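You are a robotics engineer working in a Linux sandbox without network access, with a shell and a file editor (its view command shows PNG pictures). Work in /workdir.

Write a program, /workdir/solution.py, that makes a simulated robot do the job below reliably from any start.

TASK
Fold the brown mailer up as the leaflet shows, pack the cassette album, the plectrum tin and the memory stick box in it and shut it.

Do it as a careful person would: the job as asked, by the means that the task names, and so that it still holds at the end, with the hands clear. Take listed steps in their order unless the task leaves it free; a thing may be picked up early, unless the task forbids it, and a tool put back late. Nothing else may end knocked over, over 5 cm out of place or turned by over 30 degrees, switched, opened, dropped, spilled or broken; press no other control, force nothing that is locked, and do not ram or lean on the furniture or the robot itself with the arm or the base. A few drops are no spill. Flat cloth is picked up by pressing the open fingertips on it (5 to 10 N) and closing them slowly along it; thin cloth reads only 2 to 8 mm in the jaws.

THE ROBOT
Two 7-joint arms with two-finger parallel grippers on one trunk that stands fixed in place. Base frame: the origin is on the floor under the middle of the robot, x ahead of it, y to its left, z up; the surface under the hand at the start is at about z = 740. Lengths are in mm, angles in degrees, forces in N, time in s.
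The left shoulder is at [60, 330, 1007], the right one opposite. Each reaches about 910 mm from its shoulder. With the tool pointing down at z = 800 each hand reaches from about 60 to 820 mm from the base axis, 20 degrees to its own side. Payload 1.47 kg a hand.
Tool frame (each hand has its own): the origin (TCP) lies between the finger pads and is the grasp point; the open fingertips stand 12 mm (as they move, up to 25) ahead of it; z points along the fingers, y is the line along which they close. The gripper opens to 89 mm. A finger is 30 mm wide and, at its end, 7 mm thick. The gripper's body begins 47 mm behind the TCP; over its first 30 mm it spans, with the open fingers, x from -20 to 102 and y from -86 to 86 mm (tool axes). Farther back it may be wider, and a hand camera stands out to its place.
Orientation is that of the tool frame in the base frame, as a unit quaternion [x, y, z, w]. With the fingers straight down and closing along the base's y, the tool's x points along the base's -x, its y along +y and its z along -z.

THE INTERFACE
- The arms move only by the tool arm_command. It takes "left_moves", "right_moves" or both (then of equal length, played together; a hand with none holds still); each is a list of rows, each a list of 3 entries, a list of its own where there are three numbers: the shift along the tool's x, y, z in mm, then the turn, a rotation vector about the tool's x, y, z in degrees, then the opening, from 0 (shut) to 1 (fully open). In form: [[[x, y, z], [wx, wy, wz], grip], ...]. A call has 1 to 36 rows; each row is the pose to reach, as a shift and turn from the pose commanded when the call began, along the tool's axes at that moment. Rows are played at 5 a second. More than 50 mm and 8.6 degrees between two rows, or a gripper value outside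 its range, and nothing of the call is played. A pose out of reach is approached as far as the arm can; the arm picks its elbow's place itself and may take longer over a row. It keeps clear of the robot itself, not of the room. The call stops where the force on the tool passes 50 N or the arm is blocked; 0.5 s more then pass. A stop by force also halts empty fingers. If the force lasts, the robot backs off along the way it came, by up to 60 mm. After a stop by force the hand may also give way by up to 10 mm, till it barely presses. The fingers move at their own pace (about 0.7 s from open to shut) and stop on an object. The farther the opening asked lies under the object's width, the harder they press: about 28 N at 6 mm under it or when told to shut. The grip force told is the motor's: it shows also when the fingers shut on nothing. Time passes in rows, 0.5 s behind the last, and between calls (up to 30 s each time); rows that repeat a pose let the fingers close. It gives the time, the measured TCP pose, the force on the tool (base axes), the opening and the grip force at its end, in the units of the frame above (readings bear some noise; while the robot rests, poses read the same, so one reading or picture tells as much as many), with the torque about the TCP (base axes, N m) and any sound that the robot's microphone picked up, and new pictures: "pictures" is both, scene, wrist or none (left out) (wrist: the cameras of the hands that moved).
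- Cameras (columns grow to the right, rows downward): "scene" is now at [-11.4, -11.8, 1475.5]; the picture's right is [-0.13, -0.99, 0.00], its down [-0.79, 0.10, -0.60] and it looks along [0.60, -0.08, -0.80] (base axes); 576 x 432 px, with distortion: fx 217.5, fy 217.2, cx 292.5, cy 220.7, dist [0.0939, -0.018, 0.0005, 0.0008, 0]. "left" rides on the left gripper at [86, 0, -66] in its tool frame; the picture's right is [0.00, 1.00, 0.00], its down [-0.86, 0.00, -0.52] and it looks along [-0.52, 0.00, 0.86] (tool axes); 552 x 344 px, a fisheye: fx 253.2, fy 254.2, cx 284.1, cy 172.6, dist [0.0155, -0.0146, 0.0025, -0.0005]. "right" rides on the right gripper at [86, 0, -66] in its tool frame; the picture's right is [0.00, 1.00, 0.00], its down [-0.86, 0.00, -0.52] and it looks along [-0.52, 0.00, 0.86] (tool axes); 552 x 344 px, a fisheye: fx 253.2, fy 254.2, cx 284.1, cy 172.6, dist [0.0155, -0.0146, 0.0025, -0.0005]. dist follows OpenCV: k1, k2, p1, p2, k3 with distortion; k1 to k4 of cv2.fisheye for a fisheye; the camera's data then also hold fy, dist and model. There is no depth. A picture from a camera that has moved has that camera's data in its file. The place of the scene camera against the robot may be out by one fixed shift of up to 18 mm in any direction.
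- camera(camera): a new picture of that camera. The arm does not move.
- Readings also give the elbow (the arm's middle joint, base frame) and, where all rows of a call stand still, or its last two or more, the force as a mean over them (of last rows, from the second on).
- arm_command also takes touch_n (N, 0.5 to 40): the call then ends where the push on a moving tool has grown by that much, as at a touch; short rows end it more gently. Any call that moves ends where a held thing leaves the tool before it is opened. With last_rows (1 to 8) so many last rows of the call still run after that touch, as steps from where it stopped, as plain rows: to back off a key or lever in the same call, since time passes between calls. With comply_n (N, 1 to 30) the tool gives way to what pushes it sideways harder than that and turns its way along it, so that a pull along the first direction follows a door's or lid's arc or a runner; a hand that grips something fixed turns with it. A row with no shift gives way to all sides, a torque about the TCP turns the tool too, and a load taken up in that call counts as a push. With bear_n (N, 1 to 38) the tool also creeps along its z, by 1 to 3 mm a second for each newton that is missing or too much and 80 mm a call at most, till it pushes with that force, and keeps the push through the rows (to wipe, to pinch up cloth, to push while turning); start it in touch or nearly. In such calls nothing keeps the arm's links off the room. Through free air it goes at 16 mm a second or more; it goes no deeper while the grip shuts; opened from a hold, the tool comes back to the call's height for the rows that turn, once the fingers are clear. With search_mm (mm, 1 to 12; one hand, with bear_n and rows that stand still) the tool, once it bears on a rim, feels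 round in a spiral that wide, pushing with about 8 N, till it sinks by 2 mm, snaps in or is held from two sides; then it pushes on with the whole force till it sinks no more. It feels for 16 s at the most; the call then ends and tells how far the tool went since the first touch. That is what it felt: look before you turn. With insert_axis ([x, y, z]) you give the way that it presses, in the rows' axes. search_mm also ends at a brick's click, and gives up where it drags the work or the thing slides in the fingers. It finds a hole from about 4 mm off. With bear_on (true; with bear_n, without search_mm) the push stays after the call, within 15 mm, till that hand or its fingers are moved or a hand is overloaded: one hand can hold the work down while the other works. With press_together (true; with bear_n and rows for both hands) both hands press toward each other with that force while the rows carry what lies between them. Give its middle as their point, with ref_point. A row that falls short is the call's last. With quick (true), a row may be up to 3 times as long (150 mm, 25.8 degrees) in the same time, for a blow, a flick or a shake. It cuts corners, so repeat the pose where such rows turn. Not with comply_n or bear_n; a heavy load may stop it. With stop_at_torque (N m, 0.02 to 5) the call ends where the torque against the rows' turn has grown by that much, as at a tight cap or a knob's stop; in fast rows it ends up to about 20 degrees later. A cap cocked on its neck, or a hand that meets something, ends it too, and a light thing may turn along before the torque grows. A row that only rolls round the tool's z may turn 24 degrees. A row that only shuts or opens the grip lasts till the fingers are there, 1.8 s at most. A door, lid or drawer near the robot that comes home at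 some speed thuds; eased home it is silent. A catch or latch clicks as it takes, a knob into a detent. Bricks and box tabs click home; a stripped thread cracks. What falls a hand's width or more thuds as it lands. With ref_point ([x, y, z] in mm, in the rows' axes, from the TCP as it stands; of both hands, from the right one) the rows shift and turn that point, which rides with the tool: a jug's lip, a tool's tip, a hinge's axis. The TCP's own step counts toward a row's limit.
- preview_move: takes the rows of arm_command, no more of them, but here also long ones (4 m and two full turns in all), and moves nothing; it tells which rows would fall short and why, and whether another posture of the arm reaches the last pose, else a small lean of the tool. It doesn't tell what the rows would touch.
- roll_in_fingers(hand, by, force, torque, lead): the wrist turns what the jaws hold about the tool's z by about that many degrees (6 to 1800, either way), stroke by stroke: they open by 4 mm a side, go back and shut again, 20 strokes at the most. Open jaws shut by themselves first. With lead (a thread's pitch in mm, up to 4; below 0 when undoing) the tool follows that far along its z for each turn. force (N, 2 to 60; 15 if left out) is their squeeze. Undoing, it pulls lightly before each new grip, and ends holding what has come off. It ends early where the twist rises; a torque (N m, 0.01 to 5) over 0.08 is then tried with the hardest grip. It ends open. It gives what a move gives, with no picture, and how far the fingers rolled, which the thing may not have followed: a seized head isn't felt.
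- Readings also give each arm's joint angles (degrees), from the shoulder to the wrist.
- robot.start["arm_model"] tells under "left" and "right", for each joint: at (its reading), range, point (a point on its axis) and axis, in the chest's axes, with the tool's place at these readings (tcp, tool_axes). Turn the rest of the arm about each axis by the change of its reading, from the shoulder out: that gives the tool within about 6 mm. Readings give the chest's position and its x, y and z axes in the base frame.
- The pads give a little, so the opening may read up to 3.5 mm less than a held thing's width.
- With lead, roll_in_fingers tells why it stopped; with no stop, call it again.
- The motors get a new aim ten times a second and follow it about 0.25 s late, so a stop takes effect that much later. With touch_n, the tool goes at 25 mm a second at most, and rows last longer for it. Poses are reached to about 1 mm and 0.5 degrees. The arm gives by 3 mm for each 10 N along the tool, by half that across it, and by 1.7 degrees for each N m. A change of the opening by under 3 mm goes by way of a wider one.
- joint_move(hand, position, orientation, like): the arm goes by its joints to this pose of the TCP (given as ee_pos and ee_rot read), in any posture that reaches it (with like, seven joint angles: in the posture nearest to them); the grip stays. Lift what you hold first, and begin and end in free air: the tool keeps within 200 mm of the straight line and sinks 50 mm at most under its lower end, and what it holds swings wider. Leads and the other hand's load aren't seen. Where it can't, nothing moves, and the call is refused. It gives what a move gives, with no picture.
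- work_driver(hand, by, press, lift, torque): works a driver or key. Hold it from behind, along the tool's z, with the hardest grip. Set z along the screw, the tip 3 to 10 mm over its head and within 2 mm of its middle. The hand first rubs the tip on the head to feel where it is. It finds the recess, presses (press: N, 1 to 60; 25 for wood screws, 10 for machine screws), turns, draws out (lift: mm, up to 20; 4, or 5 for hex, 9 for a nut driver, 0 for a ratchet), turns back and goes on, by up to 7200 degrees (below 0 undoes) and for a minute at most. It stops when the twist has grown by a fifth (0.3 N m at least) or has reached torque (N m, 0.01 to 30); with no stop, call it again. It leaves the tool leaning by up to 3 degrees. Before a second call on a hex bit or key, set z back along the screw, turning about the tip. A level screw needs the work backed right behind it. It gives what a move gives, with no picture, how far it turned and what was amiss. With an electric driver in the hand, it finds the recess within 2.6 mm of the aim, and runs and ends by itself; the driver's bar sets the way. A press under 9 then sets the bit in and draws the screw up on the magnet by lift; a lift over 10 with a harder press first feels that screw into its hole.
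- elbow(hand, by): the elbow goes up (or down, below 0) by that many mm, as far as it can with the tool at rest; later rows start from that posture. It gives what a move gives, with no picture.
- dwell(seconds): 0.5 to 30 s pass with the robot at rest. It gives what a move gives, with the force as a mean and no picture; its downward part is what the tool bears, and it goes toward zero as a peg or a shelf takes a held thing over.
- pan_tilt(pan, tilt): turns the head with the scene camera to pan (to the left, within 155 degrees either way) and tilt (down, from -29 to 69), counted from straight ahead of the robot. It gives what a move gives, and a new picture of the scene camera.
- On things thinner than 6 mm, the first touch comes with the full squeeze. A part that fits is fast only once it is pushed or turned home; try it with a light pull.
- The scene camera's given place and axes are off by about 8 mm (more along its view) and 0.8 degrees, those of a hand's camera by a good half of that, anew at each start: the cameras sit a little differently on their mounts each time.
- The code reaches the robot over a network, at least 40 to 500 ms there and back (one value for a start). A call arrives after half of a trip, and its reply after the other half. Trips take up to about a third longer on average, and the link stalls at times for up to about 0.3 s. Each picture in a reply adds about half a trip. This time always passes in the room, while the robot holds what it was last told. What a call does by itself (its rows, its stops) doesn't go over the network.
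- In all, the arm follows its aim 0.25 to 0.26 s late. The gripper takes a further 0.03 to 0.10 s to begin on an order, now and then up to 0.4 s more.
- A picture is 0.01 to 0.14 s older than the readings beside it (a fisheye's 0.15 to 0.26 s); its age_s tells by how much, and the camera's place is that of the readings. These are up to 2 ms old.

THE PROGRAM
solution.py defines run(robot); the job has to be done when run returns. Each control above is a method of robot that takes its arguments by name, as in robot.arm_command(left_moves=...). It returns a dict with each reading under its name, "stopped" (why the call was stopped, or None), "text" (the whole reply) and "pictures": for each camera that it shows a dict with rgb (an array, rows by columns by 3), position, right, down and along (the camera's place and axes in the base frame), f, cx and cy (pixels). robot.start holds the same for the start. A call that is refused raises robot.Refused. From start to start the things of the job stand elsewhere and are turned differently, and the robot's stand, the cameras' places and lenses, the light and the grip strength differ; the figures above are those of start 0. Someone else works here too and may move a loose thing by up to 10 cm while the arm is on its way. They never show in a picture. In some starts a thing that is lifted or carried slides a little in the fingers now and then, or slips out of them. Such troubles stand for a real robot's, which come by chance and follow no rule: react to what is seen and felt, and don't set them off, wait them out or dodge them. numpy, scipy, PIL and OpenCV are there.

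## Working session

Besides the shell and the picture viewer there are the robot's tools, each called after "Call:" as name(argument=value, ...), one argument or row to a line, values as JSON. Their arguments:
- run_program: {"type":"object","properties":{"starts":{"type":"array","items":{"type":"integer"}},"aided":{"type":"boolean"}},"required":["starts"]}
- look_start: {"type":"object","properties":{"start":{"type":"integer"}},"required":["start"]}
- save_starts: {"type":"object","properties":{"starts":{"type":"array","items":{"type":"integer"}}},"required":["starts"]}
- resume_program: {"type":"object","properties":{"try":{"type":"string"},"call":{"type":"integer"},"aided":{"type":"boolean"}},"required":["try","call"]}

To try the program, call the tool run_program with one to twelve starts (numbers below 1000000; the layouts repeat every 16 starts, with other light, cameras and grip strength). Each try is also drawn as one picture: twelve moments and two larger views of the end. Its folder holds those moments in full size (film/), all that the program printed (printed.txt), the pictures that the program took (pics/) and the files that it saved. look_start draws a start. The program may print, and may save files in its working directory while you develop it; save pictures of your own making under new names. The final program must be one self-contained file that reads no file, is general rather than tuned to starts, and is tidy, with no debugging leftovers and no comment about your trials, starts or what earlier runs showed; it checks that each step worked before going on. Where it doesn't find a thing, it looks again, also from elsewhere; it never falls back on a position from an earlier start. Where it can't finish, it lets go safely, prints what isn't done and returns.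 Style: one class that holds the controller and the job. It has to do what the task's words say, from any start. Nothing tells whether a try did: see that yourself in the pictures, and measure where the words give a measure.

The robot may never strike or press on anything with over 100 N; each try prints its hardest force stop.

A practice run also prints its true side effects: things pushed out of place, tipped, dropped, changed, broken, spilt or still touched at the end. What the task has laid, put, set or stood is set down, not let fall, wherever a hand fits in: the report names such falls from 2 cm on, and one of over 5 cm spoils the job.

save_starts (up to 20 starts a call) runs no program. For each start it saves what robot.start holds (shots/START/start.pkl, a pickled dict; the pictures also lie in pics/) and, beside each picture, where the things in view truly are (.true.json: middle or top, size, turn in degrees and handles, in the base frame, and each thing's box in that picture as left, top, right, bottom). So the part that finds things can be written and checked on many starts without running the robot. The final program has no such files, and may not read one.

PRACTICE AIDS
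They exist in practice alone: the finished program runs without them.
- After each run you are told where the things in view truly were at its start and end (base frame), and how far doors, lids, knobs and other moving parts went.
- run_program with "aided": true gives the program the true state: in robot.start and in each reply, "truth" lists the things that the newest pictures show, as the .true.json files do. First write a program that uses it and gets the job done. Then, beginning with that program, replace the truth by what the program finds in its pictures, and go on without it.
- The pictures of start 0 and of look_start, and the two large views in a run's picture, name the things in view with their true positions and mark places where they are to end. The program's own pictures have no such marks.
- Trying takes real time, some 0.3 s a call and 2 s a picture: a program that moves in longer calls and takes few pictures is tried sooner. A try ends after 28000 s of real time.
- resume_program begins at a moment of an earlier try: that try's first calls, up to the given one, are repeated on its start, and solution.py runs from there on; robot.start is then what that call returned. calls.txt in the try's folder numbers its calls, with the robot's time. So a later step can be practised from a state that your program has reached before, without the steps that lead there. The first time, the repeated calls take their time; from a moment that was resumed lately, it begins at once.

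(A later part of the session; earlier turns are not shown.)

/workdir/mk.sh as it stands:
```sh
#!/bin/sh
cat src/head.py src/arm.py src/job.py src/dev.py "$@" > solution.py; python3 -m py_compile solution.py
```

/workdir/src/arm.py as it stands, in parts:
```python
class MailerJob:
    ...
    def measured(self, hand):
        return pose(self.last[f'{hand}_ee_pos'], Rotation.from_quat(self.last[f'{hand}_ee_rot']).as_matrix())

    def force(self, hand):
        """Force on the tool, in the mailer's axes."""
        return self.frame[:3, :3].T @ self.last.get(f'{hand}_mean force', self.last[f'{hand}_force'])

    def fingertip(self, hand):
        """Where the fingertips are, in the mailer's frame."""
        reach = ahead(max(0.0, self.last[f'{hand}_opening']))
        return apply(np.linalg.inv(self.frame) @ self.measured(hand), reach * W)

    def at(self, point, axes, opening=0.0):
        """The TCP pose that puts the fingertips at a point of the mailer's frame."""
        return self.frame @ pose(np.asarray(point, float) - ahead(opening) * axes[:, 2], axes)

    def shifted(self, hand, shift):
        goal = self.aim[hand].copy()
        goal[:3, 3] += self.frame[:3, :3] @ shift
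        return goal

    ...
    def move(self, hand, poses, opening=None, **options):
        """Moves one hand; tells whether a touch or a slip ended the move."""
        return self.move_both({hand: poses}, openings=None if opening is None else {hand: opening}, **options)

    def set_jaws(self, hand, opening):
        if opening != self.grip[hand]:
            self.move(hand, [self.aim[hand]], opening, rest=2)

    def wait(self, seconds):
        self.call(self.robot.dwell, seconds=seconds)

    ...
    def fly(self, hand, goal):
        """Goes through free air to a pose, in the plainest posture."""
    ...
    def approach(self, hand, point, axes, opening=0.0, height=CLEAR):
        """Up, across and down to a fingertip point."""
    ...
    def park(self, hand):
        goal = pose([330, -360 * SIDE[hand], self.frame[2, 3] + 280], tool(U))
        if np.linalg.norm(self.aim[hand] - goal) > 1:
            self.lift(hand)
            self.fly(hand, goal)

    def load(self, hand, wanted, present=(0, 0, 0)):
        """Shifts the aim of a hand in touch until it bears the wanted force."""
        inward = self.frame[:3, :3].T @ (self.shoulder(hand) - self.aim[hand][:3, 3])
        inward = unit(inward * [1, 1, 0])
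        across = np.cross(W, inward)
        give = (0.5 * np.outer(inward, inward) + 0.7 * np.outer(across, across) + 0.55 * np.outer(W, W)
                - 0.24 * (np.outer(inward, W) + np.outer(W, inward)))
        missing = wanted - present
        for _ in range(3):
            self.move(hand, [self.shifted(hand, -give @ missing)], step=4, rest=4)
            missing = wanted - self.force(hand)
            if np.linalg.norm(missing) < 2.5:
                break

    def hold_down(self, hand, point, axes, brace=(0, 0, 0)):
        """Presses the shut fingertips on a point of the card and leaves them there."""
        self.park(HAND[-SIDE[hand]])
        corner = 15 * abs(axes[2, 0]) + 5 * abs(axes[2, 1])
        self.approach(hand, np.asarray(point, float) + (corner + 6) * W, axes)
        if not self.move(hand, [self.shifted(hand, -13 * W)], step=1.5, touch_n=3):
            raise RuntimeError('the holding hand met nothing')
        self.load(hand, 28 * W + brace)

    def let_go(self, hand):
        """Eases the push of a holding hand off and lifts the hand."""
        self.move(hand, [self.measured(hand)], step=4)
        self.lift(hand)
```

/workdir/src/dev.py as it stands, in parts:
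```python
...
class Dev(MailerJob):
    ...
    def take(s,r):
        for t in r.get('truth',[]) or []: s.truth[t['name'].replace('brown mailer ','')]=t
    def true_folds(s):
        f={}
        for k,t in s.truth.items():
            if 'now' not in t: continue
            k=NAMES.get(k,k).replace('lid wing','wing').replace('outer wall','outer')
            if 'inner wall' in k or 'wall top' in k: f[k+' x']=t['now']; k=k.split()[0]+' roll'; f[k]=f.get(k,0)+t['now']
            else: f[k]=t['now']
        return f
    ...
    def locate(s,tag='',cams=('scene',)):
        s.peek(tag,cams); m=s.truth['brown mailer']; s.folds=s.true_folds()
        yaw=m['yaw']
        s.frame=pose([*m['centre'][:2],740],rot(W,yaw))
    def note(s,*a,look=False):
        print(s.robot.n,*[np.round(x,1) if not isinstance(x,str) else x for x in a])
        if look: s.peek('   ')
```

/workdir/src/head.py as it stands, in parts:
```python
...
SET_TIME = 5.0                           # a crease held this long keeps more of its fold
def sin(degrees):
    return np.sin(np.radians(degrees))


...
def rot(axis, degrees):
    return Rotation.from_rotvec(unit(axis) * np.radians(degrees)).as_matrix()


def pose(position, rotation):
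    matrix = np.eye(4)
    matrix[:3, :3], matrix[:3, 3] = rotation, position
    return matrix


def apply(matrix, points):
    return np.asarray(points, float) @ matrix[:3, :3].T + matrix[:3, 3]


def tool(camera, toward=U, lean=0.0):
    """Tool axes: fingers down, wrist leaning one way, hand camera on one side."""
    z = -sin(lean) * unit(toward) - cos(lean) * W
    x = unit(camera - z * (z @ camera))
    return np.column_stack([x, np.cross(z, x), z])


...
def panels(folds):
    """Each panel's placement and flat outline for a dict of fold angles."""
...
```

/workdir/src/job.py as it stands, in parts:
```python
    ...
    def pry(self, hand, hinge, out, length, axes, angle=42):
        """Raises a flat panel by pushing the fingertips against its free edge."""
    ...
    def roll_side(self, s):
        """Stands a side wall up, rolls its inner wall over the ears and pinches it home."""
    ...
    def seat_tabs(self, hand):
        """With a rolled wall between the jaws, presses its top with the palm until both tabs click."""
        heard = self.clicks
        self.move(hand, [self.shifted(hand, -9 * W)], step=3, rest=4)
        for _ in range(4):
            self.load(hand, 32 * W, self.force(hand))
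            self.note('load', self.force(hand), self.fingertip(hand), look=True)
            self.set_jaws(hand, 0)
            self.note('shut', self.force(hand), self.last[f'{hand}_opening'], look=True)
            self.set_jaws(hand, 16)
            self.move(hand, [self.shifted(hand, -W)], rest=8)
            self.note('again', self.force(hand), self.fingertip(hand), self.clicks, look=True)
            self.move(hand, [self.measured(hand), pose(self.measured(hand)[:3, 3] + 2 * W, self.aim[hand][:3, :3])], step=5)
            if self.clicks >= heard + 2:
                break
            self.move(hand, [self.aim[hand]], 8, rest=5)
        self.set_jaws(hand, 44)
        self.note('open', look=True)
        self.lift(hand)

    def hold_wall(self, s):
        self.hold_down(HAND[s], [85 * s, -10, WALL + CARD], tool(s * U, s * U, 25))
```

Call:
resume_program(
  try="043_start1",
  call=215,
  aided=true,
)

```text
start 1: the program crashed; ended at 558 s after 42 calls; force stops 0; side effects: order box left roll is still touched; picture: runs/048_start1/film.png
truly, at the start (base frame, mm): brown mailer middle [440.0, -29.0, 741.0], turned -99.0 degrees; cassette album middle [639.0, 195.0, 774.0], turned -32.0 degrees; brown mailer inside top [444.0, -30.0, 743.0], turned -99.0 degrees; plectrum tin middle [521.0, -358.0, 748.0], turned 122.0 degrees; memory stick box middle [392.0, -361.0, 748.0], turned 141.0 degrees; brown mailer right inner wall middle [408.0, -234.0, 741.0], turned to 0.0 degrees (shut 90.0, open 0.0); brown mailer right wall top middle [414.0, -194.0, 741.0], turned to 0.0 degrees (shut 90.0, open 0.0); brown mailer right outer wall middle [421.0, -154.0, 741.0], turned to -0.0 degrees (shut 90.0, open 0.0); brown mailer right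 back ear middle [515.0, -153.0, 741.0], turned to 0.0 degrees (shut 90.0, open 0.0); brown mailer left front ear middle [365.0, 94.0, 741.0], turned to -0.0 degrees (shut 90.0, open 0.0); brown mailer right front ear middle [332.0, -124.0, 741.0], turned to -0.0 degrees (shut 90.0, open 0.0); brown mailer left outer wall middle [459.0, 95.0, 741.0], turned to -0.0 degrees (shut 90.0, open 0.0); brown mailer front wall middle [347.0, -15.0, 741.0], turned to -0.0 degrees (shut 90.0, open 0.0); brown mailer left wall top middle [466.0, 135.0, 741.0], turned to 0.0 degrees (shut 90.0, open 0.0); green-dot piano key middle [370.0, -441.0, 748.0], turned -88.0 degrees; brown mailer right lid wing middle [608.0, -162.0, 741.0], turned to 0.0 degrees (shut 90.0, open 0.0)
truly, at the end (base frame, mm): brown mailer middle [440.0, -30.0, 741.0], turned -97.0 degrees; cassette album middle [639.0, 195.0, 774.0], turned -32.0 degrees; brown mailer inside top [444.0, -31.0, 743.0], turned -97.0 degrees; plectrum tin middle [521.0, -358.0, 748.0], turned 122.0 degrees; memory stick box middle [392.0, -361.0, 748.0], turned 141.0 degrees; brown mailer left wall top middle [451.0, 55.0, 817.0], turned to 86.6 degrees (shut 90.0, open 0.0); brown mailer left outer wall middle [451.0, 58.0, 779.0], turned to 89.7 degrees (shut 90.0, open 0.0); brown mailer left inner wall middle [450.0, 51.0, 780.0], turned to 92.8 degrees (shut 90.0, open 0.0); brown mailer left front ear middle [417.0, 59.0, 779.0], turned to 89.5 degrees (shut 90.0, open 0.0); brown mailer left back ear middle [481.0, 51.0, 777.0], turned to 89.5 degrees (shut 90.0, open 0.0); brown mailer left lid wing middle [555.0, 31.0, 849.0], turned to 96.4 degrees (shut 90.0, open 0.0); brown mailer front wall middle [381.0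, -23.0, 779.0], turned to 85.6 degrees (shut 90.0, open 0.0); brown mailer back wall middle [496.0, -37.0, 779.0], turned to 91.0 degrees (shut 90.0, open 0.0); brown mailer lid middle [550.0, -43.0, 821.0], turned to -85.9 degrees (shut 90.0, open 0.0); brown mailer right front ear middle [396.0, -112.0, 779.0], turned to 85.1 degrees (shut 90.0, open 0.0); brown mailer right back ear middle [460.0, -120.0, 777.0], turned to 84.5 degrees (shut 90.0, open 0.0)
truly, parts that move: brown mailer right inner wall turns from 90 (shut) to 0 (open) degrees: 0 at the start, 0 to 0.1 on the way, 0.1 at the end; brown mailer right wall top turns from 90 (shut) to 0 (open) degrees: 0 at the start, 0 to 1 on the way, 1 at the end; brown mailer right outer wall turns from 90 (shut) to 0 (open) degrees: -0 at the start, -0 to 0.5 on the way, 0.3 at the end; brown mailer right back ear turns from 90 (shut) to 0 (open) degrees: 0 at the start, 0 to 92.8 on the way, 84.5 at the end; brown mailer left front ear turns from 90 (shut) to 0 (open) degrees: -0 at the start, -0 to 90 on the way, 89.5 at the end; brown mailer right front ear turns from 90 (shut) to 0 (open) degrees: -0 at the start, -0 to 85.2 on the way, 85.1 at the end; brown mailer left outer wall turns from 90 (shut) to 0 (open) degrees: -0 at the start, -0 to 90.4 on the way, 89.7 at the end; brown mailer front wall turns from 90 (shut) to 0 (open) degrees: -0 at the start, -0 to 85.6 on the way, 85.6 at the end
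1  t=490 [442.0, -31.0, 741.0] -97.0 0 {'liwx': 122.7, 'lwtx': 55.1}
4 load [ 0.7 -0.2 32.6] [-85.   -6.5  17.8]
5     t=496 [442.0, -31.0, 741.0] -98.0 0 {'liwx': 109.9, 'lr': 179.9, 'lwtx': 70.0}
6 shut [ 0.8  0.7 30.9] 9.3
7     t=498 [442.0, -31.0, 741.0] -98.0 0 {}
9 again [-3.8 -2.5 32.2] [-85.3  -6.5  17.5] 0
10     t=504 [441.0, -30.0, 741.0] -98.0 0 {'liwx': 106.3, 'lr': 176.3, 'rbe': 92.1}
14 load [-0.5  1.2 31.3] [-86.   -6.8  18.3]
15     t=512 [441.0, -30.0, 741.0] -97.0 0 {'liwx': 110.7, 'lr': 180.0, 'lwtx': 69.3}
16 shut [-0.3  1.1 30.8] 9.8
17     t=518 [441.0, -30.0, 741.0] -98.0 0 {}
19 again [-0.3 -2.4 34.2] [-84.7  -8.5  17. ] 0
20     t=524 [441.0, -30.0, 741.0] -97.0 0 {'liwx': 106.5, 'lr': 176.7}
24 load [-0.7 -0.7 32.2] [-85.8  -8.2  18. ]
25     t=532 [441.0, -30.0, 741.0] -97.0 0 {'liwx': 109.7, 'lr': 180.0}
26 shut [-0.6 -0.6 31.9] 9.6
27     t=534 [441.0, -30.0, 741.0] -97.0 0 {'liwx': 109.0, 'lwtx': 71.1}
  ! 29 heard: click, click
29 again [ 2.8  0.2 29.1] [-84.9  -9.1  15.9] 2
30     t=538 [441.0, -30.0, 741.0] -97.0 0 {'liwx': 92.9, 'lwtx': 87.4}
32 open
33     t=542 [440.0, -30.0, 741.0] -97.0 0 {'lr': 179.5, 'lwtx': 86.7}
37 left done t=547 [440.0, -30.0, 741.0] -97.0 0 {'lw': 96.4, 'l': -85.9, 'rbe': 84.6}
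Traceback (most recent call last):
  File "solution.py", line 560, in run
    j.hold_wall(-1); j.pry('right', np.array([166.7, 0, 0]), U, 77.3, tool(U), 55); j.locate('pried')
    ~~~~~~~~~~~^^^^
  File "solution.py", line 514, in hold_wall
    self.hold_down(HAND[s], [85 * s, -10, WALL + CARD], tool(s * U, s * U, 25))
    ~~~~~~~~~~~~~~^^^^^^^^^^^^^^^^^^^^^^^^^^^^^^^^^^^^^^^^^^^^^^^^^^^^^^^^^^^^^
  File "solution.py", line 309, in hold_down
    raise RuntimeError('the holding hand met nothing')
RuntimeError: the holding hand met nothing
```

```bash
cd /workdir; cat > x2.py <<'E'
def run(robot):
    j=Dev(robot); j.locate(); j.grip['left']=8
    def rep(t):
        j.take(j.robot.camera(camera='scene')); f=j.true_folds(); a,b=f['left wall top x'],f['left inner wall x']
        print(j.robot.n,t,j.force('left'),j.fingertip('left'),j.last['left_opening'],j.last['left_grasp_force'],'o,t,i',f.get('left outer'),a,b,'tab %.2f'%(88.2-6.8*sin(a)+76*sin(a+b-180)))
    j.move('left',[j.shifted('left',-9*W)],step=3,rest=4); rep('a')
    for F in (30,37,44):
        j.load('left',F*W,j.force('left')); rep(F)
        if j.clicks: return
    j.wait(3); rep('wait')
    for d in (2,-4,-2,8):
        j.move('left',[j.shifted('left',d*U)],step=1,rest=4); rep(d)
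        if j.clicks: return
E
./mk.sh x2.py
```

```text
(no output)
```

Call:
resume_program(
  try="043_start1",
  call=215,
  aided=true,
)

```text
start 1: the program ran to its end; ended at 505 s after 12 calls; force stops 0; side effects: order box right back ear is still touched; order box left side is still touched; order box left roll is still touched; order box left inner is still touched; picture: runs/049_start1/film.png
truly, at the start (base frame, mm): brown mailer middle [440.0, -29.0, 741.0], turned -99.0 degrees; cassette album middle [639.0, 195.0, 774.0], turned -32.0 degrees; brown mailer inside top [444.0, -30.0, 743.0], turned -99.0 degrees; plectrum tin middle [521.0, -358.0, 748.0], turned 122.0 degrees; memory stick box middle [392.0, -361.0, 748.0], turned 141.0 degrees; brown mailer right inner wall middle [408.0, -234.0, 741.0], turned to 0.0 degrees (shut 90.0, open 0.0); brown mailer right wall top middle [414.0, -194.0, 741.0], turned to 0.0 degrees (shut 90.0, open 0.0); brown mailer right outer wall middle [421.0, -154.0, 741.0], turned to -0.0 degrees (shut 90.0, open 0.0); brown mailer right back ear middle [515.0, -153.0, 741.0], turned to 0.0 degrees (shut 90.0, open 0.0); brown mailer left front ear middle [365.0, 94.0, 741.0], turned to -0.0 degrees (shut 90.0, open 0.0); brown mailer right front ear middle [332.0, -124.0, 741.0], turned to -0.0 degrees (shut 90.0, open 0.0); brown mailer left outer wall middle [459.0, 95.0, 741.0], turned to -0.0 degrees (shut 90.0, open 0.0); brown mailer front wall middle [347.0, -15.0, 741.0], turned to -0.0 degrees (shut 90.0, open 0.0); brown mailer left wall top middle [466.0, 135.0, 741.0], turned to 0.0 degrees (shut 90.0, open 0.0); green-dot piano key middle [370.0, -441.0, 748.0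], turned -88.0 degrees; brown mailer right lid wing middle [608.0, -162.0, 741.0], turned to 0.0 degrees (shut 90.0, open 0.0)
truly, at the end (base frame, mm): brown mailer middle [442.0, -31.0, 741.0], turned -98.0 degrees; cassette album middle [639.0, 195.0, 774.0], turned -32.0 degrees; brown mailer inside top [446.0, -32.0, 743.0], turned -98.0 degrees; plectrum tin middle [521.0, -358.0, 748.0], turned 122.0 degrees; memory stick box middle [392.0, -361.0, 748.0], turned 141.0 degrees; brown mailer left inner wall middle [453.0, 50.0, 779.0], turned to 88.0 degrees (shut 90.0, open 0.0); brown mailer left outer wall middle [454.0, 57.0, 779.0], turned to 89.7 degrees (shut 90.0, open 0.0); brown mailer left front ear middle [419.0, 58.0, 779.0], turned to 89.5 degrees (shut 90.0, open 0.0); brown mailer left wall top middle [453.0, 53.0, 816.0], turned to 92.3 degrees (shut 90.0, open 0.0); brown mailer right back ear middle [461.0, -118.0, 777.0], turned to 93.4 degrees (shut 90.0, open 0.0); brown mailer right lid wing middle [537.0, -122.0, 849.0], turned to 90.1 degrees (shut 90.0, open 0.0); brown mailer right front ear middle [396.0, -113.0, 779.0], turned to 85.2 degrees (shut 90.0, open 0.0); brown mailer front wall middle [383.0, -23.0, 779.0], turned to 85.6 degrees (shut 90.0, open 0.0); brown mailer right outer wall middle [425.0, -156.0, 742.0], turned to 0.4 degrees (shut 90.0, open 0.0); brown mailer back wall middle [497.0, -39.0, 779.0], turned to 91.0 degrees (shut 90.0, open 0.0); brown mailer right wall top middle [419.0, -196.0, 742.0], turned to 1.0 degrees (shut 90.0, open 0.0)
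truly, parts that move: brown mailer right inner wall turns from 90 (shut) to 0 (open) degrees: 0 at the start, 0 to 0 on the way, 0 at the end; brown mailer right wall top turns from 90 (shut) to 0 (open) degrees: 0 at the start, 0 to 1 on the way, 1 at the end; brown mailer right outer wall turns from 90 (shut) to 0 (open) degrees: -0 at the start, -0 to 0.5 on the way, 0.4 at the end; brown mailer right back ear turns from 90 (shut) to 0 (open) degrees: 0 at the start, 0 to 93.4 on the way, 93.4 at the end; brown mailer left front ear turns from 90 (shut) to 0 (open) degrees: -0 at the start, -0 to 90 on the way, 89.5 at the end; brown mailer right front ear turns from 90 (shut) to 0 (open) degrees: -0 at the start, -0 to 85.2 on the way, 85.2 at the end; brown mailer left outer wall turns from 90 (shut) to 0 (open) degrees: -0 at the start, -0 to 90.4 on the way, 89.7 at the end; brown mailer front wall turns from 90 (shut) to 0 (open) degrees: -0 at the start, -0 to 85.6 on the way, 85.6 at the end
1  t=490 [442.0, -31.0, 741.0] -97.0 0 {'liwx': 122.7, 'lwtx': 55.1}
3 a [ 0.3 -0.5  5.7] [-85.1  -5.8  19.9] 9.7 3.9 o,t,i 90.3 59.9 119.7 tab 81.79
6 30 [ 1.3  0.7 29.9] [-85.1  -6.3  17.8] 9.2 3.7 o,t,i 89.9 69.8 110.2 tab 81.82
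8 37 [ 0.1  0.2 36.2] [-85.   -6.3  17.6] 9.6 4.0 o,t,i 89.9 70.6 109.3 tab 81.65
  ! 9 heard: click, click
12 44 [-0.6 -0.2 43.8] [-85.2  -6.5  15.5] 9.6 4.7 o,t,i 89.7 92.3 88.0 tab 81.80
```

```bash
cd /workdir; python3 - <<'E'
s=open('src/arm.py').read()
s=s.replace("[self.shifted(hand, -13 * W)], step=1.5, touch_n=3)","[self.shifted(hand, -(corner + 14) * W)], step=1.5, touch_n=3)")
open('src/arm.py','w').write(s)
s=open('src/job.py').read()
old=s[s.index("        for _ in range(4):\n            self.load(hand, 32"):s.index("        self.set_jaws(hand, 44)")]
new='''        for _ in range(3):
            for push in (28, 38, 44):
                if self.clicks < heard + 2:
                    self.load(hand, push * W, self.force(hand))
                    self.note('load', self.force(hand), self.fingertip(hand))
            if self.clicks < heard + 2:
                self.set_jaws(hand, 0)
                self.set_jaws(hand, 16)
                self.move(hand, [self.shifted(hand, W / 2)], rest=8)
                self.note('again', self.force(hand), self.fingertip(hand), self.clicks, look=True)
            self.move(hand, [pose(self.measured(hand)[:3, 3] + W, self.aim[hand][:3, :3])], step=5)
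            if self.clicks >= heard + 2:
                break
            self.move(hand, [self.aim[hand]], 8, rest=5)
'''
s=s.replace(old,new)
open('src/job.py','w').write(s)
E
./mk.sh x2.py
```

```text
(no output)
```

Call:
resume_program(
  try="043_start1",
  call=215,
  aided=true,
)

```text
start 1: the program ran to its end; ended at 519 s after 22 calls; force stops 0; side effects: order box right back ear is still touched; order box left side is still touched; order box left roll is still touched; order box left inner is still touched; picture: runs/050_start1/film.png
truly, at the start (base frame, mm): brown mailer middle [440.0, -29.0, 741.0], turned -99.0 degrees; cassette album middle [639.0, 195.0, 774.0], turned -32.0 degrees; brown mailer inside top [444.0, -30.0, 743.0], turned -99.0 degrees; plectrum tin middle [521.0, -358.0, 748.0], turned 122.0 degrees; memory stick box middle [392.0, -361.0, 748.0], turned 141.0 degrees; brown mailer right inner wall middle [408.0, -234.0, 741.0], turned to 0.0 degrees (shut 90.0, open 0.0); brown mailer right wall top middle [414.0, -194.0, 741.0], turned to 0.0 degrees (shut 90.0, open 0.0); brown mailer right outer wall middle [421.0, -154.0, 741.0], turned to -0.0 degrees (shut 90.0, open 0.0); brown mailer right back ear middle [515.0, -153.0, 741.0], turned to 0.0 degrees (shut 90.0, open 0.0); brown mailer left front ear middle [365.0, 94.0, 741.0], turned to -0.0 degrees (shut 90.0, open 0.0); brown mailer right front ear middle [332.0, -124.0, 741.0], turned to -0.0 degrees (shut 90.0, open 0.0); brown mailer left outer wall middle [459.0, 95.0, 741.0], turned to -0.0 degrees (shut 90.0, open 0.0); brown mailer front wall middle [347.0, -15.0, 741.0], turned to -0.0 degrees (shut 90.0, open 0.0); brown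 mailer left wall top middle [466.0, 135.0, 741.0], turned to 0.0 degrees (shut 90.0, open 0.0); green-dot piano key middle [370.0, -441.0, 748.0], turned -88.0 degrees; brown mailer right lid wing middle [608.0, -162.0, 741.0], turned to 0.0 degrees (shut 90.0, open 0.0)
truly, at the end (base frame, mm): brown mailer middle [442.0, -31.0, 741.0], turned -98.0 degrees; cassette album middle [639.0, 195.0, 774.0], turned -32.0 degrees; brown mailer inside top [445.0, -31.0, 743.0], turned -98.0 degrees; plectrum tin middle [521.0, -358.0, 748.0], turned 122.0 degrees; memory stick box middle [392.0, -361.0, 748.0], turned 141.0 degrees; brown mailer left inner wall middle [453.0, 50.0, 779.0], turned to 86.1 degrees (shut 90.0, open 0.0); brown mailer left outer wall middle [454.0, 57.0, 779.0], turned to 89.8 degrees (shut 90.0, open 0.0); brown mailer left front ear middle [419.0, 58.0, 779.0], turned to 89.5 degrees (shut 90.0, open 0.0); brown mailer left wall top middle [453.0, 53.0, 816.0], turned to 94.3 degrees (shut 90.0, open 0.0); brown mailer right back ear middle [460.0, -118.0, 777.0], turned to 93.6 degrees (shut 90.0, open 0.0); brown mailer right lid wing middle [537.0, -122.0, 849.0], turned to 90.1 degrees (shut 90.0, open 0.0); brown mailer right front ear middle [396.0, -112.0, 779.0], turned to 85.1 degrees (shut 90.0, open 0.0); brown mailer front wall middle [383.0, -23.0, 779.0], turned to 85.6 degrees (shut 90.0, open 0.0); brown mailer right outer wall middle [424.0, -156.0, 742.0], turned to 0.4 degrees (shut 90.0, open 0.0); brown mailer back wall middle [497.0, -38.0, 779.0], turned to 91.0 degrees (shut 90.0, open 0.0); brown mailer right wall top middle [419.0, -196.0, 742.0], turned to 1.0 degrees (shut 90.0, open 0.0)
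truly, parts that move: brown mailer right inner wall turns from 90 (shut) to 0 (open) degrees: 0 at the start, 0 to 0 on the way, 0 at the end; brown mailer right wall top turns from 90 (shut) to 0 (open) degrees: 0 at the start, 0 to 1 on the way, 1 at the end; brown mailer right outer wall turns from 90 (shut) to 0 (open) degrees: -0 at the start, -0 to 0.5 on the way, 0.4 at the end; brown mailer right back ear turns from 90 (shut) to 0 (open) degrees: 0 at the start, 0 to 93.6 on the way, 93.6 at the end; brown mailer left front ear turns from 90 (shut) to 0 (open) degrees: -0 at the start, -0 to 90 on the way, 89.5 at the end; brown mailer right front ear turns from 90 (shut) to 0 (open) degrees: -0 at the start, -0 to 85.2 on the way, 85.1 at the end; brown mailer left outer wall turns from 90 (shut) to 0 (open) degrees: -0 at the start, -0 to 90.4 on the way, 89.8 at the end; brown mailer front wall turns from 90 (shut) to 0 (open) degrees: -0 at the start, -0 to 85.6 on the way, 85.6 at the end
1  t=490 [442.0, -31.0, 741.0] -97.0 0 {'liwx': 122.7, 'lwtx': 55.1}
3 a [ 0.2 -1.   6.7] [-85.1  -5.8  19.9] 9.7 3.9 o,t,i 90.3 60.0 119.7 tab 81.91
6 30 [ 1.3  0.5 30.1] [-85.1  -6.4  17.8] 9.2 3.4 o,t,i 90.0 69.7 110.3 tab 81.82
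8 37 [-0.4 -0.2 38.8] [-85.   -6.4  17.6] 9.6 4.6 o,t,i 89.6 88.0 92.4 tab 81.93
12 44 [-0.6  1.2 45.5] [-84.8  -6.5  15.3] 9.6 4.7 o,t,i 89.7 92.3 88.1 tab 81.94
14 wait [-0.9  0.9 45.3] [-84.8  -6.5  15.3] 9.6 4.1 o,t,i 89.7 93.1 87.2 tab 81.81
16 2 [-2.3  2.  45.6] [-84.8  -6.5  15.3] 9.6 3.9 o,t,i 89.7 93.5 86.8 tab 81.81
18 -4 [ 3.8  2.7 44.9] [-84.9  -6.5  15.2] 9.9 4.6 o,t,i 89.7 94.1 86.3 tab 81.95
20 -2 [ 6.9  7.1 44. ] [-85.   -6.5  15.2] 9.9 4.3 o,t,i 89.7 94.2 86.1 tab 81.82
22 8 [-5.9 -1.7 47.3] [-84.9  -6.7  15.3] 8.9 4.2 o,t,i 89.8 94.3 86.1 tab 81.95
```

```bash
cd /workdir; python3 - <<'E'
s=open('src/job.py').read()
old=s[s.index("        heard = self.clicks\n"):s.index("        self.set_jaws(hand, 44)")]
new='''        heard = self.clicks

        def seated():
            return self.clicks >= heard + 2 or self.fingertip(hand)[2] < 16.3

        self.move(hand, [self.shifted(hand, -9 * W)], step=3, rest=4)
        for _ in range(3):
            for push in (28, 38, 44):
                if not seated():
                    self.load(hand, push * W, self.force(hand))
                    self.note('load', self.force(hand), self.fingertip(hand))
            if not seated():
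                self.set_jaws(hand, 0)
                self.set_jaws(hand, 16)
                self.move(hand, [self.shifted(hand, W / 2)], rest=8)
                self.note('again', self.force(hand), self.fingertip(hand), self.clicks, look=True)
            done = seated()
            self.move(hand, [pose(self.measured(hand)[:3, 3] + W, self.aim[hand][:3, :3])], step=5)
            if done:
                break
            self.move(hand, [self.aim[hand]], 8, rest=5)
'''
s=s.replace(old,new)
open('src/job.py','w').write(s)
E
cat > x2.py <<'E'
def run(robot):
    j=Dev(robot); j.locate(); j.grip['left']=8
    j.seat_tabs('left'); j.let_go('right'); j.locate('left done')
    j.hold_wall(-1); j.pry('right', np.array([166.7, 0, 0]), U, 77.3, tool(U), 55); j.locate('pried')
    j.roll_side(1); j.let_go('left'); j.park('left'); j.park('right'); j.locate('done'); print(j.folds)
E
./mk.sh x2.py; python3 - <<'E'
import json,glob
for n in range(16):
    t=json.load(open(glob.glob(f'/workdir/shots/{n}/pics/*scene.true.json')[0])); t=t if isinstance(t,list) else t.get('things',t)
    print([x['foot_top_z'] for x in t if x['name']=='brown mailer'],end=' ')
E
```

```text
[[740.0, 743.0]] [[740.0, 743.0]] [[740.0, 743.0]] [[740.0, 743.0]] [[740.0, 743.0]] [[740.0, 743.0]] [[740.0, 743.0]] [[740.0, 743.0]] [[740.0, 743.0]] [[740.0, 743.0]] [[740.0, 743.0]] [[740.0, 743.0]] [[740.0, 743.0]] [[740.0, 743.0]] [[740.0, 743.0]] [[740.0, 743.0]] 
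```

Call:
resume_program(
  try="043_start1",
  call=215,
  aided=true,
)

```text
start 1: the program ran to its end; ended at 592 s after 48 calls; force stops 0; side effects: none; picture: runs/051_start1/film.png
truly, at the start (base frame, mm): brown mailer middle [440.0, -29.0, 741.0], turned -99.0 degrees; cassette album middle [639.0, 195.0, 774.0], turned -32.0 degrees; brown mailer inside top [444.0, -30.0, 743.0], turned -99.0 degrees; plectrum tin middle [521.0, -358.0, 748.0], turned 122.0 degrees; memory stick box middle [392.0, -361.0, 748.0], turned 141.0 degrees; brown mailer right inner wall middle [408.0, -234.0, 741.0], turned to 0.0 degrees (shut 90.0, open 0.0); brown mailer right wall top middle [414.0, -194.0, 741.0], turned to 0.0 degrees (shut 90.0, open 0.0); brown mailer right outer wall middle [421.0, -154.0, 741.0], turned to -0.0 degrees (shut 90.0, open 0.0); brown mailer right back ear middle [515.0, -153.0, 741.0], turned to 0.0 degrees (shut 90.0, open 0.0); brown mailer left front ear middle [365.0, 94.0, 741.0], turned to -0.0 degrees (shut 90.0, open 0.0); brown mailer right front ear middle [332.0, -124.0, 741.0], turned to -0.0 degrees (shut 90.0, open 0.0); brown mailer left outer wall middle [459.0, 95.0, 741.0], turned to -0.0 degrees (shut 90.0, open 0.0); brown mailer front wall middle [347.0, -15.0, 741.0], turned to -0.0 degrees (shut 90.0, open 0.0); brown mailer left wall top middle [466.0, 135.0, 741.0], turned to 0.0 degrees (shut 90.0, open 0.0); green-dot piano key middle [370.0, -441.0, 748.0], turned -88.0 degrees; brown mailer right lid wing middle [608.0, -162.0, 741.0], turned to 0.0 degrees (shut 90.0, open 0.0)
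truly, at the end (base frame, mm): brown mailer middle [443.0, -31.0, 741.0], turned -97.0 degrees; cassette album middle [639.0, 195.0, 774.0], turned -32.0 degrees; brown mailer inside top [447.0, -31.0, 743.0], turned -97.0 degrees; plectrum tin middle [521.0, -358.0, 748.0], turned 122.0 degrees; memory stick box middle [392.0, -361.0, 748.0], turned 141.0 degrees; green-dot piano key middle [370.0, -441.0, 748.0], turned -88.0 degrees; black piano key middle [390.0, -492.0, 753.0], turned -89.0 degrees; red-dot piano key middle [370.0, -547.0, 748.0], turned -92.0 degrees; brown mailer right wall top middle [432.0, -115.0, 817.0], turned to 85.3 degrees (shut 90.0, open 0.0); microphone cradle middle [550.0, 440.0, 763.0], turned -90.0 degrees; yellow-dot piano key middle [540.0, -448.0, 748.0], turned -90.0 degrees; brown mailer right front ear middle [399.0, -111.0, 779.0], turned to 89.5 degrees (shut 90.0, open 0.0); brown mailer right outer wall middle [432.0, -119.0, 779.0], turned to 89.6 degrees (shut 90.0, open 0.0); brown mailer right inner wall middle [433.0, -111.0, 780.0], turned to 94.1 degrees (shut 90.0, open 0.0); brown mailer right lid wing middle [540.0, -120.0, 849.0], turned to 90.1 degrees (shut 90.0, open 0.0); blue-dot piano key middle [370.0, -601.0, 748.0], turned -89.0 degrees
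truly, parts that move: brown mailer right inner wall turns from 90 (shut) to 0 (open) degrees: 0 at the start, 0 to 123.1 on the way, 94.1 at the end; brown mailer right wall top turns from 90 (shut) to 0 (open) degrees: 0 at the start, 0 to 86.3 on the way, 85.3 at the end; brown mailer right outer wall turns from 90 (shut) to 0 (open) degrees: -0 at the start, -1 to 90.4 on the way, 89.6 at the end; brown mailer right back ear turns from 90 (shut) to 0 (open) degrees: 0 at the start, 0 to 93.8 on the way, 89.5 at the end; brown mailer left front ear turns from 90 (shut) to 0 (open) degrees: -0 at the start, -0 to 90 on the way, 89.5 at the end; brown mailer right front ear turns from 90 (shut) to 0 (open) degrees: -0 at the start, -0 to 90 on the way, 89.5 at the end; brown mailer left outer wall turns from 90 (shut) to 0 (open) degrees: -0 at the start, -0 to 90.4 on the way, 89.6 at the end; brown mailer front wall turns from 90 (shut) to 0 (open) degrees: -0 at the start, -0 to 85.7 on the way, 85.7 at the end
1  t=490 [442.0, -31.0, 741.0] -97.0 0 {'liwx': 122.7, 'lwtx': 55.1}
4 load [ 0.1  0.5 27.5] [-85.1  -6.2  18.1]
  ! 5 heard: click, click
5 load [-0.2  1.4 39.9] [-84.9  -6.5  15.9]
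7 open
8     t=502 [442.0, -31.0, 741.0] -98.0 0 {'liwx': 91.3, 'lo': 89.6, 'lr': 179.5, 'lwtx': 88.2, 'rbe': 93.4}
12 left done t=507 [442.0, -31.0, 741.0] -97.0 0 {'lw': 96.4, 'l': -85.9, 'rbe': 84.6}
24 pry -6.8 [10.5  0.3  1.1] [257.4  -0.2   0. ]
25 top [ 2.5 -0.4  1. ] [223.9   1.   58.1]
27 pried t=546 [443.0, -30.0, 742.0] -97.0 0 {'riwx': 14.0, 'ro': -1.0, 'rr': 20.4, 'rwtx': 6.4}
32 a [1.2 1.  0.9]
33     t=560 [443.0, -30.0, 742.0] -97.0 1 {'rbe': 86.5, 'riwx': 30.6, 'ro': 45.7, 'rr': 49.3, 'rwtx': 18.7}
34 b [-0.5 -0.7  1.2]
35     t=566 [443.0, -30.0, 741.0] -97.0 0 {'b': 90.4, 'rbe': 89.5, 'rfe': 89.4, 'riwx': 55.3, 'ro': 89.0, 'rr': 90.1, 'rwtx': 34.8}
36 d [0.6 0.2 3.5] [-0.4 -0.  27.7] 11.5 7.8
37     t=572 [443.0, -30.0, 741.0] -97.0 0 {'rfe': 90.0, 'riwx': 122.6, 'ro': 90.4, 'rr': 177.6, 'rwtx': 55.0}
  ! 39 heard: click, click
39 load [ 0.5 -0.9 29. ] [ 85.2 -10.   16.4]
41 open
42     t=581 [443.0, -30.0, 741.0] -97.0 0 {'riwx': 94.1, 'ro': 89.7, 'rr': 179.5, 'rwtx': 85.4}
48 done t=592 [443.0, -31.0, 741.0] -97.0 0 {}
{'left inner wall x': 91.4, 'left roll': 179.5, 'left outer': 89.9, 'left front ear': 89.5, 'left wall top x': 88.1, 'right back ear': 89.5, 'right wing': 90.1, 'right front ear': 89.5, 'front': 85.7, 'right outer': 89.6, 'back': 90.4, 'right wall top x': 85.3, 'right roll': 179.39999999999998, 'left wing': 96.3, 'lid': -85.9, 'right inner wall x': 94.1}
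```

```bash
cd /workdir; cat > src/lid.py <<'E'

    # --------------------------------------------------------------- closing

    def shut_lid(self):
        """Bends the flap, carries it round into the box on one fingertip and presses the lid home."""
        def placed(name, lid, flap=0.0):
            return panels({'back': 90, 'lid': lid, 'flap': flap, 'right wing': 90})[name][0]

        def pinch(lid):
            axes = rot(U, lid + 90) @ tool(V)
            return apply(placed('lid', lid), [77, 193, 18]), axes

        def touching(lid, flap):
            slope = lid + flap
            axes = tool(-U, V, np.interp(slope, [0, 60, 110, 160], [20, 0, -15, -30]))
            place = placed('flap', lid, flap)
            if slope < 0:
                return self.at(apply(place, [-45, 311.5, 0]) - 13 * W + 5 * V, axes)
            contact = apply(place, [-45, 241.5 + np.interp(slope, [0, 165], [57, 50]), 0])
            return self.at(contact - 4.5 * place[:3, 2] + 3 * axes[:, 2], axes)

        start = self.folds['lid']
        point, axes = pinch(start)
        self.park('left')
        self.approach('right', point - 3 * U, axes, 40, 240)
        self.move('right', [self.at(point, axes, 3)], 0, step=2, rest=6)
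        self.note('pinch', self.last['right_opening'], self.force('right'))
        self.move('right', [self.at(*pinch(lid), 3) for lid in np.linspace(start, -45, 10)[1:]], rest=4)
        self.note('raised', self.force('right'), look=True)
        behind = apply(placed('flap', -45), [-45, 311.5, 0]) + 22 * V - 22 * W
        self.approach('left', behind, tool(-U, V, 20), height=260)
        self.move('left', [touching(-45, flap) for flap in np.linspace(-3, 45, 12)], step=8, rest=3)
        self.note('45', self.force('left'), self.force('right'), look=True)
        self.move('left', [touching(-45, flap) for flap in np.linspace(45, 104, 12)], step=8, rest=3)
        self.note('104', self.force('left'), self.force('right'), look=True)

        point, axes = pinch(-45)
        self.set_jaws('right', 36)
        self.move('right', [self.at(point - 75 * axes[:, 2], axes, 36),
                            self.at(point - 75 * axes[:, 2] + 70 * U, axes, 36)], step=15)
        self.note('released', self.force('left'), look=True)
        axes = tool(U, U, 25)
        self.move('right', [self.at([170, 0, 150], axes), self.at([96, 0, 100], axes), self.at([96, 0, 86], axes)], 0, step=15)
        self.move('right', [self.shifted('right', -18 * W)], step=1.5, touch_n=3)
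        self.load('right', 22 * W)
        self.note('held', self.force('right'), self.fingertip('right'), look=True)
        for a, b in ((-45, 0), (0, 35), (35, 50), (50, 56), (56, 62)):
            self.move('left', [touching(lid, np.interp(lid, [0, 40], [104, 111])) for lid in np.linspace(a, b, 9)[1:]], step=8, rest=3)
            self.note(b, self.force('left'), self.fingertip('left'), look=True)
        self.move('left', [self.shifted('left', -14 * V)], step=4)
        self.note('off', look=True)

        def upon(lid, gap=0.0):
            place = placed('lid', lid)
            return self.at(apply(place, [-35, 221, -gap - 2]), tool(-U))

        self.move('left', [self.shifted('left', 75 * W), upon(52, 10), upon(58)], step=15)
        self.move('left', [upon(lid) for lid in np.linspace(58, 90, 14)], step=5, rest=4)
        self.note('down', self.force('left'), self.fingertip('left'), look=True)
        self.load('left', 6 * W, self.force('left'))
        self.wait(SET_TIME)
        self.note('pressed', self.force('left'), self.fingertip('left'), look=True)
        self.let_go('left')
        self.let_go('right')
E
sed -i 's#src/job.py src/dev.py#src/job.py src/lid.py src/dev.py#' mk.sh
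cat > x2.py <<'E'
def run(robot):
    j=Dev(robot); j.locate(); j.folds.setdefault('lid',-86)
    j.shut_lid(); j.locate('shut'); j.wait(10); j.park('left'); j.locate('later',('scene','right')); print(j.folds)
E
./mk.sh x2.py; tail -1 runs/051_start1/calls.txt
```

```text
263 591.9 s camera
```

Call:
resume_program(
  try="051_start1",
  call=263,
  aided=true,
)

```text
start 1: the program crashed; ended at 604 s after 7 calls; force stops 0; side effects: order box right dust is still touched; picture: runs/052_start1/film.png
truly, at the start (base frame, mm): brown mailer middle [440.0, -29.0, 741.0], turned -99.0 degrees; cassette album middle [639.0, 195.0, 774.0], turned -32.0 degrees; brown mailer inside top [444.0, -30.0, 743.0], turned -99.0 degrees; plectrum tin middle [521.0, -358.0, 748.0], turned 122.0 degrees; memory stick box middle [392.0, -361.0, 748.0], turned 141.0 degrees; brown mailer right inner wall middle [408.0, -234.0, 741.0], turned to 0.0 degrees (shut 90.0, open 0.0); brown mailer right wall top middle [414.0, -194.0, 741.0], turned to 0.0 degrees (shut 90.0, open 0.0); brown mailer right outer wall middle [421.0, -154.0, 741.0], turned to -0.0 degrees (shut 90.0, open 0.0); brown mailer right back ear middle [515.0, -153.0, 741.0], turned to 0.0 degrees (shut 90.0, open 0.0); brown mailer left front ear middle [365.0, 94.0, 741.0], turned to -0.0 degrees (shut 90.0, open 0.0); brown mailer right front ear middle [332.0, -124.0, 741.0], turned to -0.0 degrees (shut 90.0, open 0.0); brown mailer left outer wall middle [459.0, 95.0, 741.0], turned to -0.0 degrees (shut 90.0, open 0.0); brown mailer front wall middle [347.0, -15.0, 741.0], turned to -0.0 degrees (shut 90.0, open 0.0); brown mailer left wall top middle [466.0, 135.0, 741.0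], turned to 0.0 degrees (shut 90.0, open 0.0); green-dot piano key middle [370.0, -441.0, 748.0], turned -88.0 degrees; brown mailer right lid wing middle [608.0, -162.0, 741.0], turned to 0.0 degrees (shut 90.0, open 0.0)
truly, at the end (base frame, mm): brown mailer middle [448.0, -30.0, 741.0], turned -96.0 degrees; cassette album middle [639.0, 195.0, 774.0], turned -32.0 degrees; brown mailer inside top [451.0, -31.0, 743.0], turned -96.0 degrees; plectrum tin middle [521.0, -358.0, 748.0], turned 122.0 degrees; memory stick box middle [392.0, -361.0, 748.0], turned 141.0 degrees; brown mailer right lid wing middle [512.0, -115.0, 875.0], turned to 89.7 degrees (shut 90.0, open 0.0); brown mailer lid middle [541.0, -41.0, 856.0], turned to -44.5 degrees (shut 90.0, open 0.0); brown mailer right wall top middle [438.0, -115.0, 817.0], turned to 84.2 degrees (shut 90.0, open 0.0); brown mailer right back ear middle [469.0, -118.0, 777.0], turned to 89.5 degrees (shut 90.0, open 0.0); brown mailer tuck flap middle [603.0, -47.0, 920.0], turned to 0.0 degrees (shut 90.0, open 0.0); brown mailer right inner wall middle [439.0, -111.0, 780.0], turned to 95.2 degrees (shut 90.0, open 0.0); brown mailer right outer wall middle [438.0, -118.0, 779.0], turned to 89.7 degrees (shut 90.0, open 0.0); brown mailer back wall middle [503.0, -37.0, 779.0], turned to 90.4 degrees (shut 90.0, open 0.0); brown mailer right front ear middle [404.0, -111.0, 779.0], turned to 89.5 degrees (shut 90.0, open 0.0); brown mailer left lid wing middle [529.0, 35.0, 875.0], turned to 96.2 degrees (shut 90.0, open 0.0); brown mailer front wall middle [389.0, -24.0, 779.0], turned to 85.7 degrees (shut 90.0, open 0.0)
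truly, parts that move: brown mailer right inner wall turns from 90 (shut) to 0 (open) degrees: 0 at the start, 0 to 122.6 on the way, 95.2 at the end; brown mailer right wall top turns from 90 (shut) to 0 (open) degrees: 0 at the start, 0 to 85.2 on the way, 84.2 at the end; brown mailer right outer wall turns from 90 (shut) to 0 (open) degrees: -0 at the start, -1.2 to 90.4 on the way, 89.7 at the end; brown mailer right back ear turns from 90 (shut) to 0 (open) degrees: 0 at the start, 0 to 93.8 on the way, 89.5 at the end; brown mailer left front ear turns from 90 (shut) to 0 (open) degrees: -0 at the start, -0 to 90 on the way, 89.5 at the end; brown mailer right front ear turns from 90 (shut) to 0 (open) degrees: -0 at the start, -0 to 90 on the way, 89.5 at the end; brown mailer left outer wall turns from 90 (shut) to 0 (open) degrees: -0 at the start, -0 to 90.4 on the way, 89.6 at the end; brown mailer front wall turns from 90 (shut) to 0 (open) degrees: -0 at the start, -0 to 85.7 on the way, 85.7 at the end
1  t=590 [446.0, -30.0, 741.0] -96.0 0 {}
5 pinch 2.6 [0.1 0.2 1.3]
6 raised [0.1 0.2 2.7]
7     t=603 [448.0, -30.0, 741.0] -96.0 0 {'b': 90.4, 'f': 85.7, 'lw': 96.2, 'l': -44.5, 'rbe': 89.5}
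Traceback (most recent call last):
  File "solution.py", line 630, in run
    j.shut_lid(); j.locate('shut'); j.wait(10); j.park('left'); j.locate('later',('scene','right')); print(j.folds)
    ~~~~~~~~~~^^
  File "solution.py", line 552, in shut_lid
    self.approach('left', behind, tool(-U, V, 20), height=260)
    ~~~~~~~~~~~~~^^^^^^^^^^^^^^^^^^^^^^^^^^^^^^^^^^^^^^^^^^^^^
  File "solution.py", line 273, in approach
    self.fly(hand, self.at([*point[:2], max(height, point[2])], axes, opening))
    ~~~~~~~~^^^^^^^^^^^^^^^^^^^^^^^^^^^^^^^^^^^^^^^^^^^^^^^^^^^^^^^^^^^^^^^^^^^
  File "solution.py", line 264, in fly
    raise RuntimeError(f'a place is out of the reach of the {hand} arm')
RuntimeError: a place is out of the reach of the left arm
```

```bash
cd /workdir; python3 - <<'E'
s=open('src/lid.py').read()
s=s.replace("[0, 60, 110, 160], [20, 0, -15, -30]","[40, 110, 160], [0, -15, -30]")
s=s.replace("np.linspace(start, -45, 10)","np.linspace(start, -32, 12)")
s=s.replace("placed('flap', -45), [-45, 311.5, 0]) + 22 * V - 22 * W","placed('flap', -32), [-45, 311.5, 0]) + 22 * V - 17 * W")
s=s.replace("        self.approach('left', behind, tool(-U, V, 20), height=260)\n","        self.fly('left', self.at([-190, 90, 270], tool(-U)))\n        self.move('left', [self.at(behind - 85 * U, tool(-U)), self.at(behind, tool(-U))], 0, step=20)\n")
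s=s.replace("touching(-45, flap)","touching(-32, flap)").replace("pinch(-45)","pinch(-32)").replace("((-45, 0),","((-32, 0),")
s=s.replace("- 13 * W + 5 * V","- 13 * W + 7 * V")
open('src/lid.py','w').write(s)
E
./mk.sh x2.py
```

```text
(no output)
```

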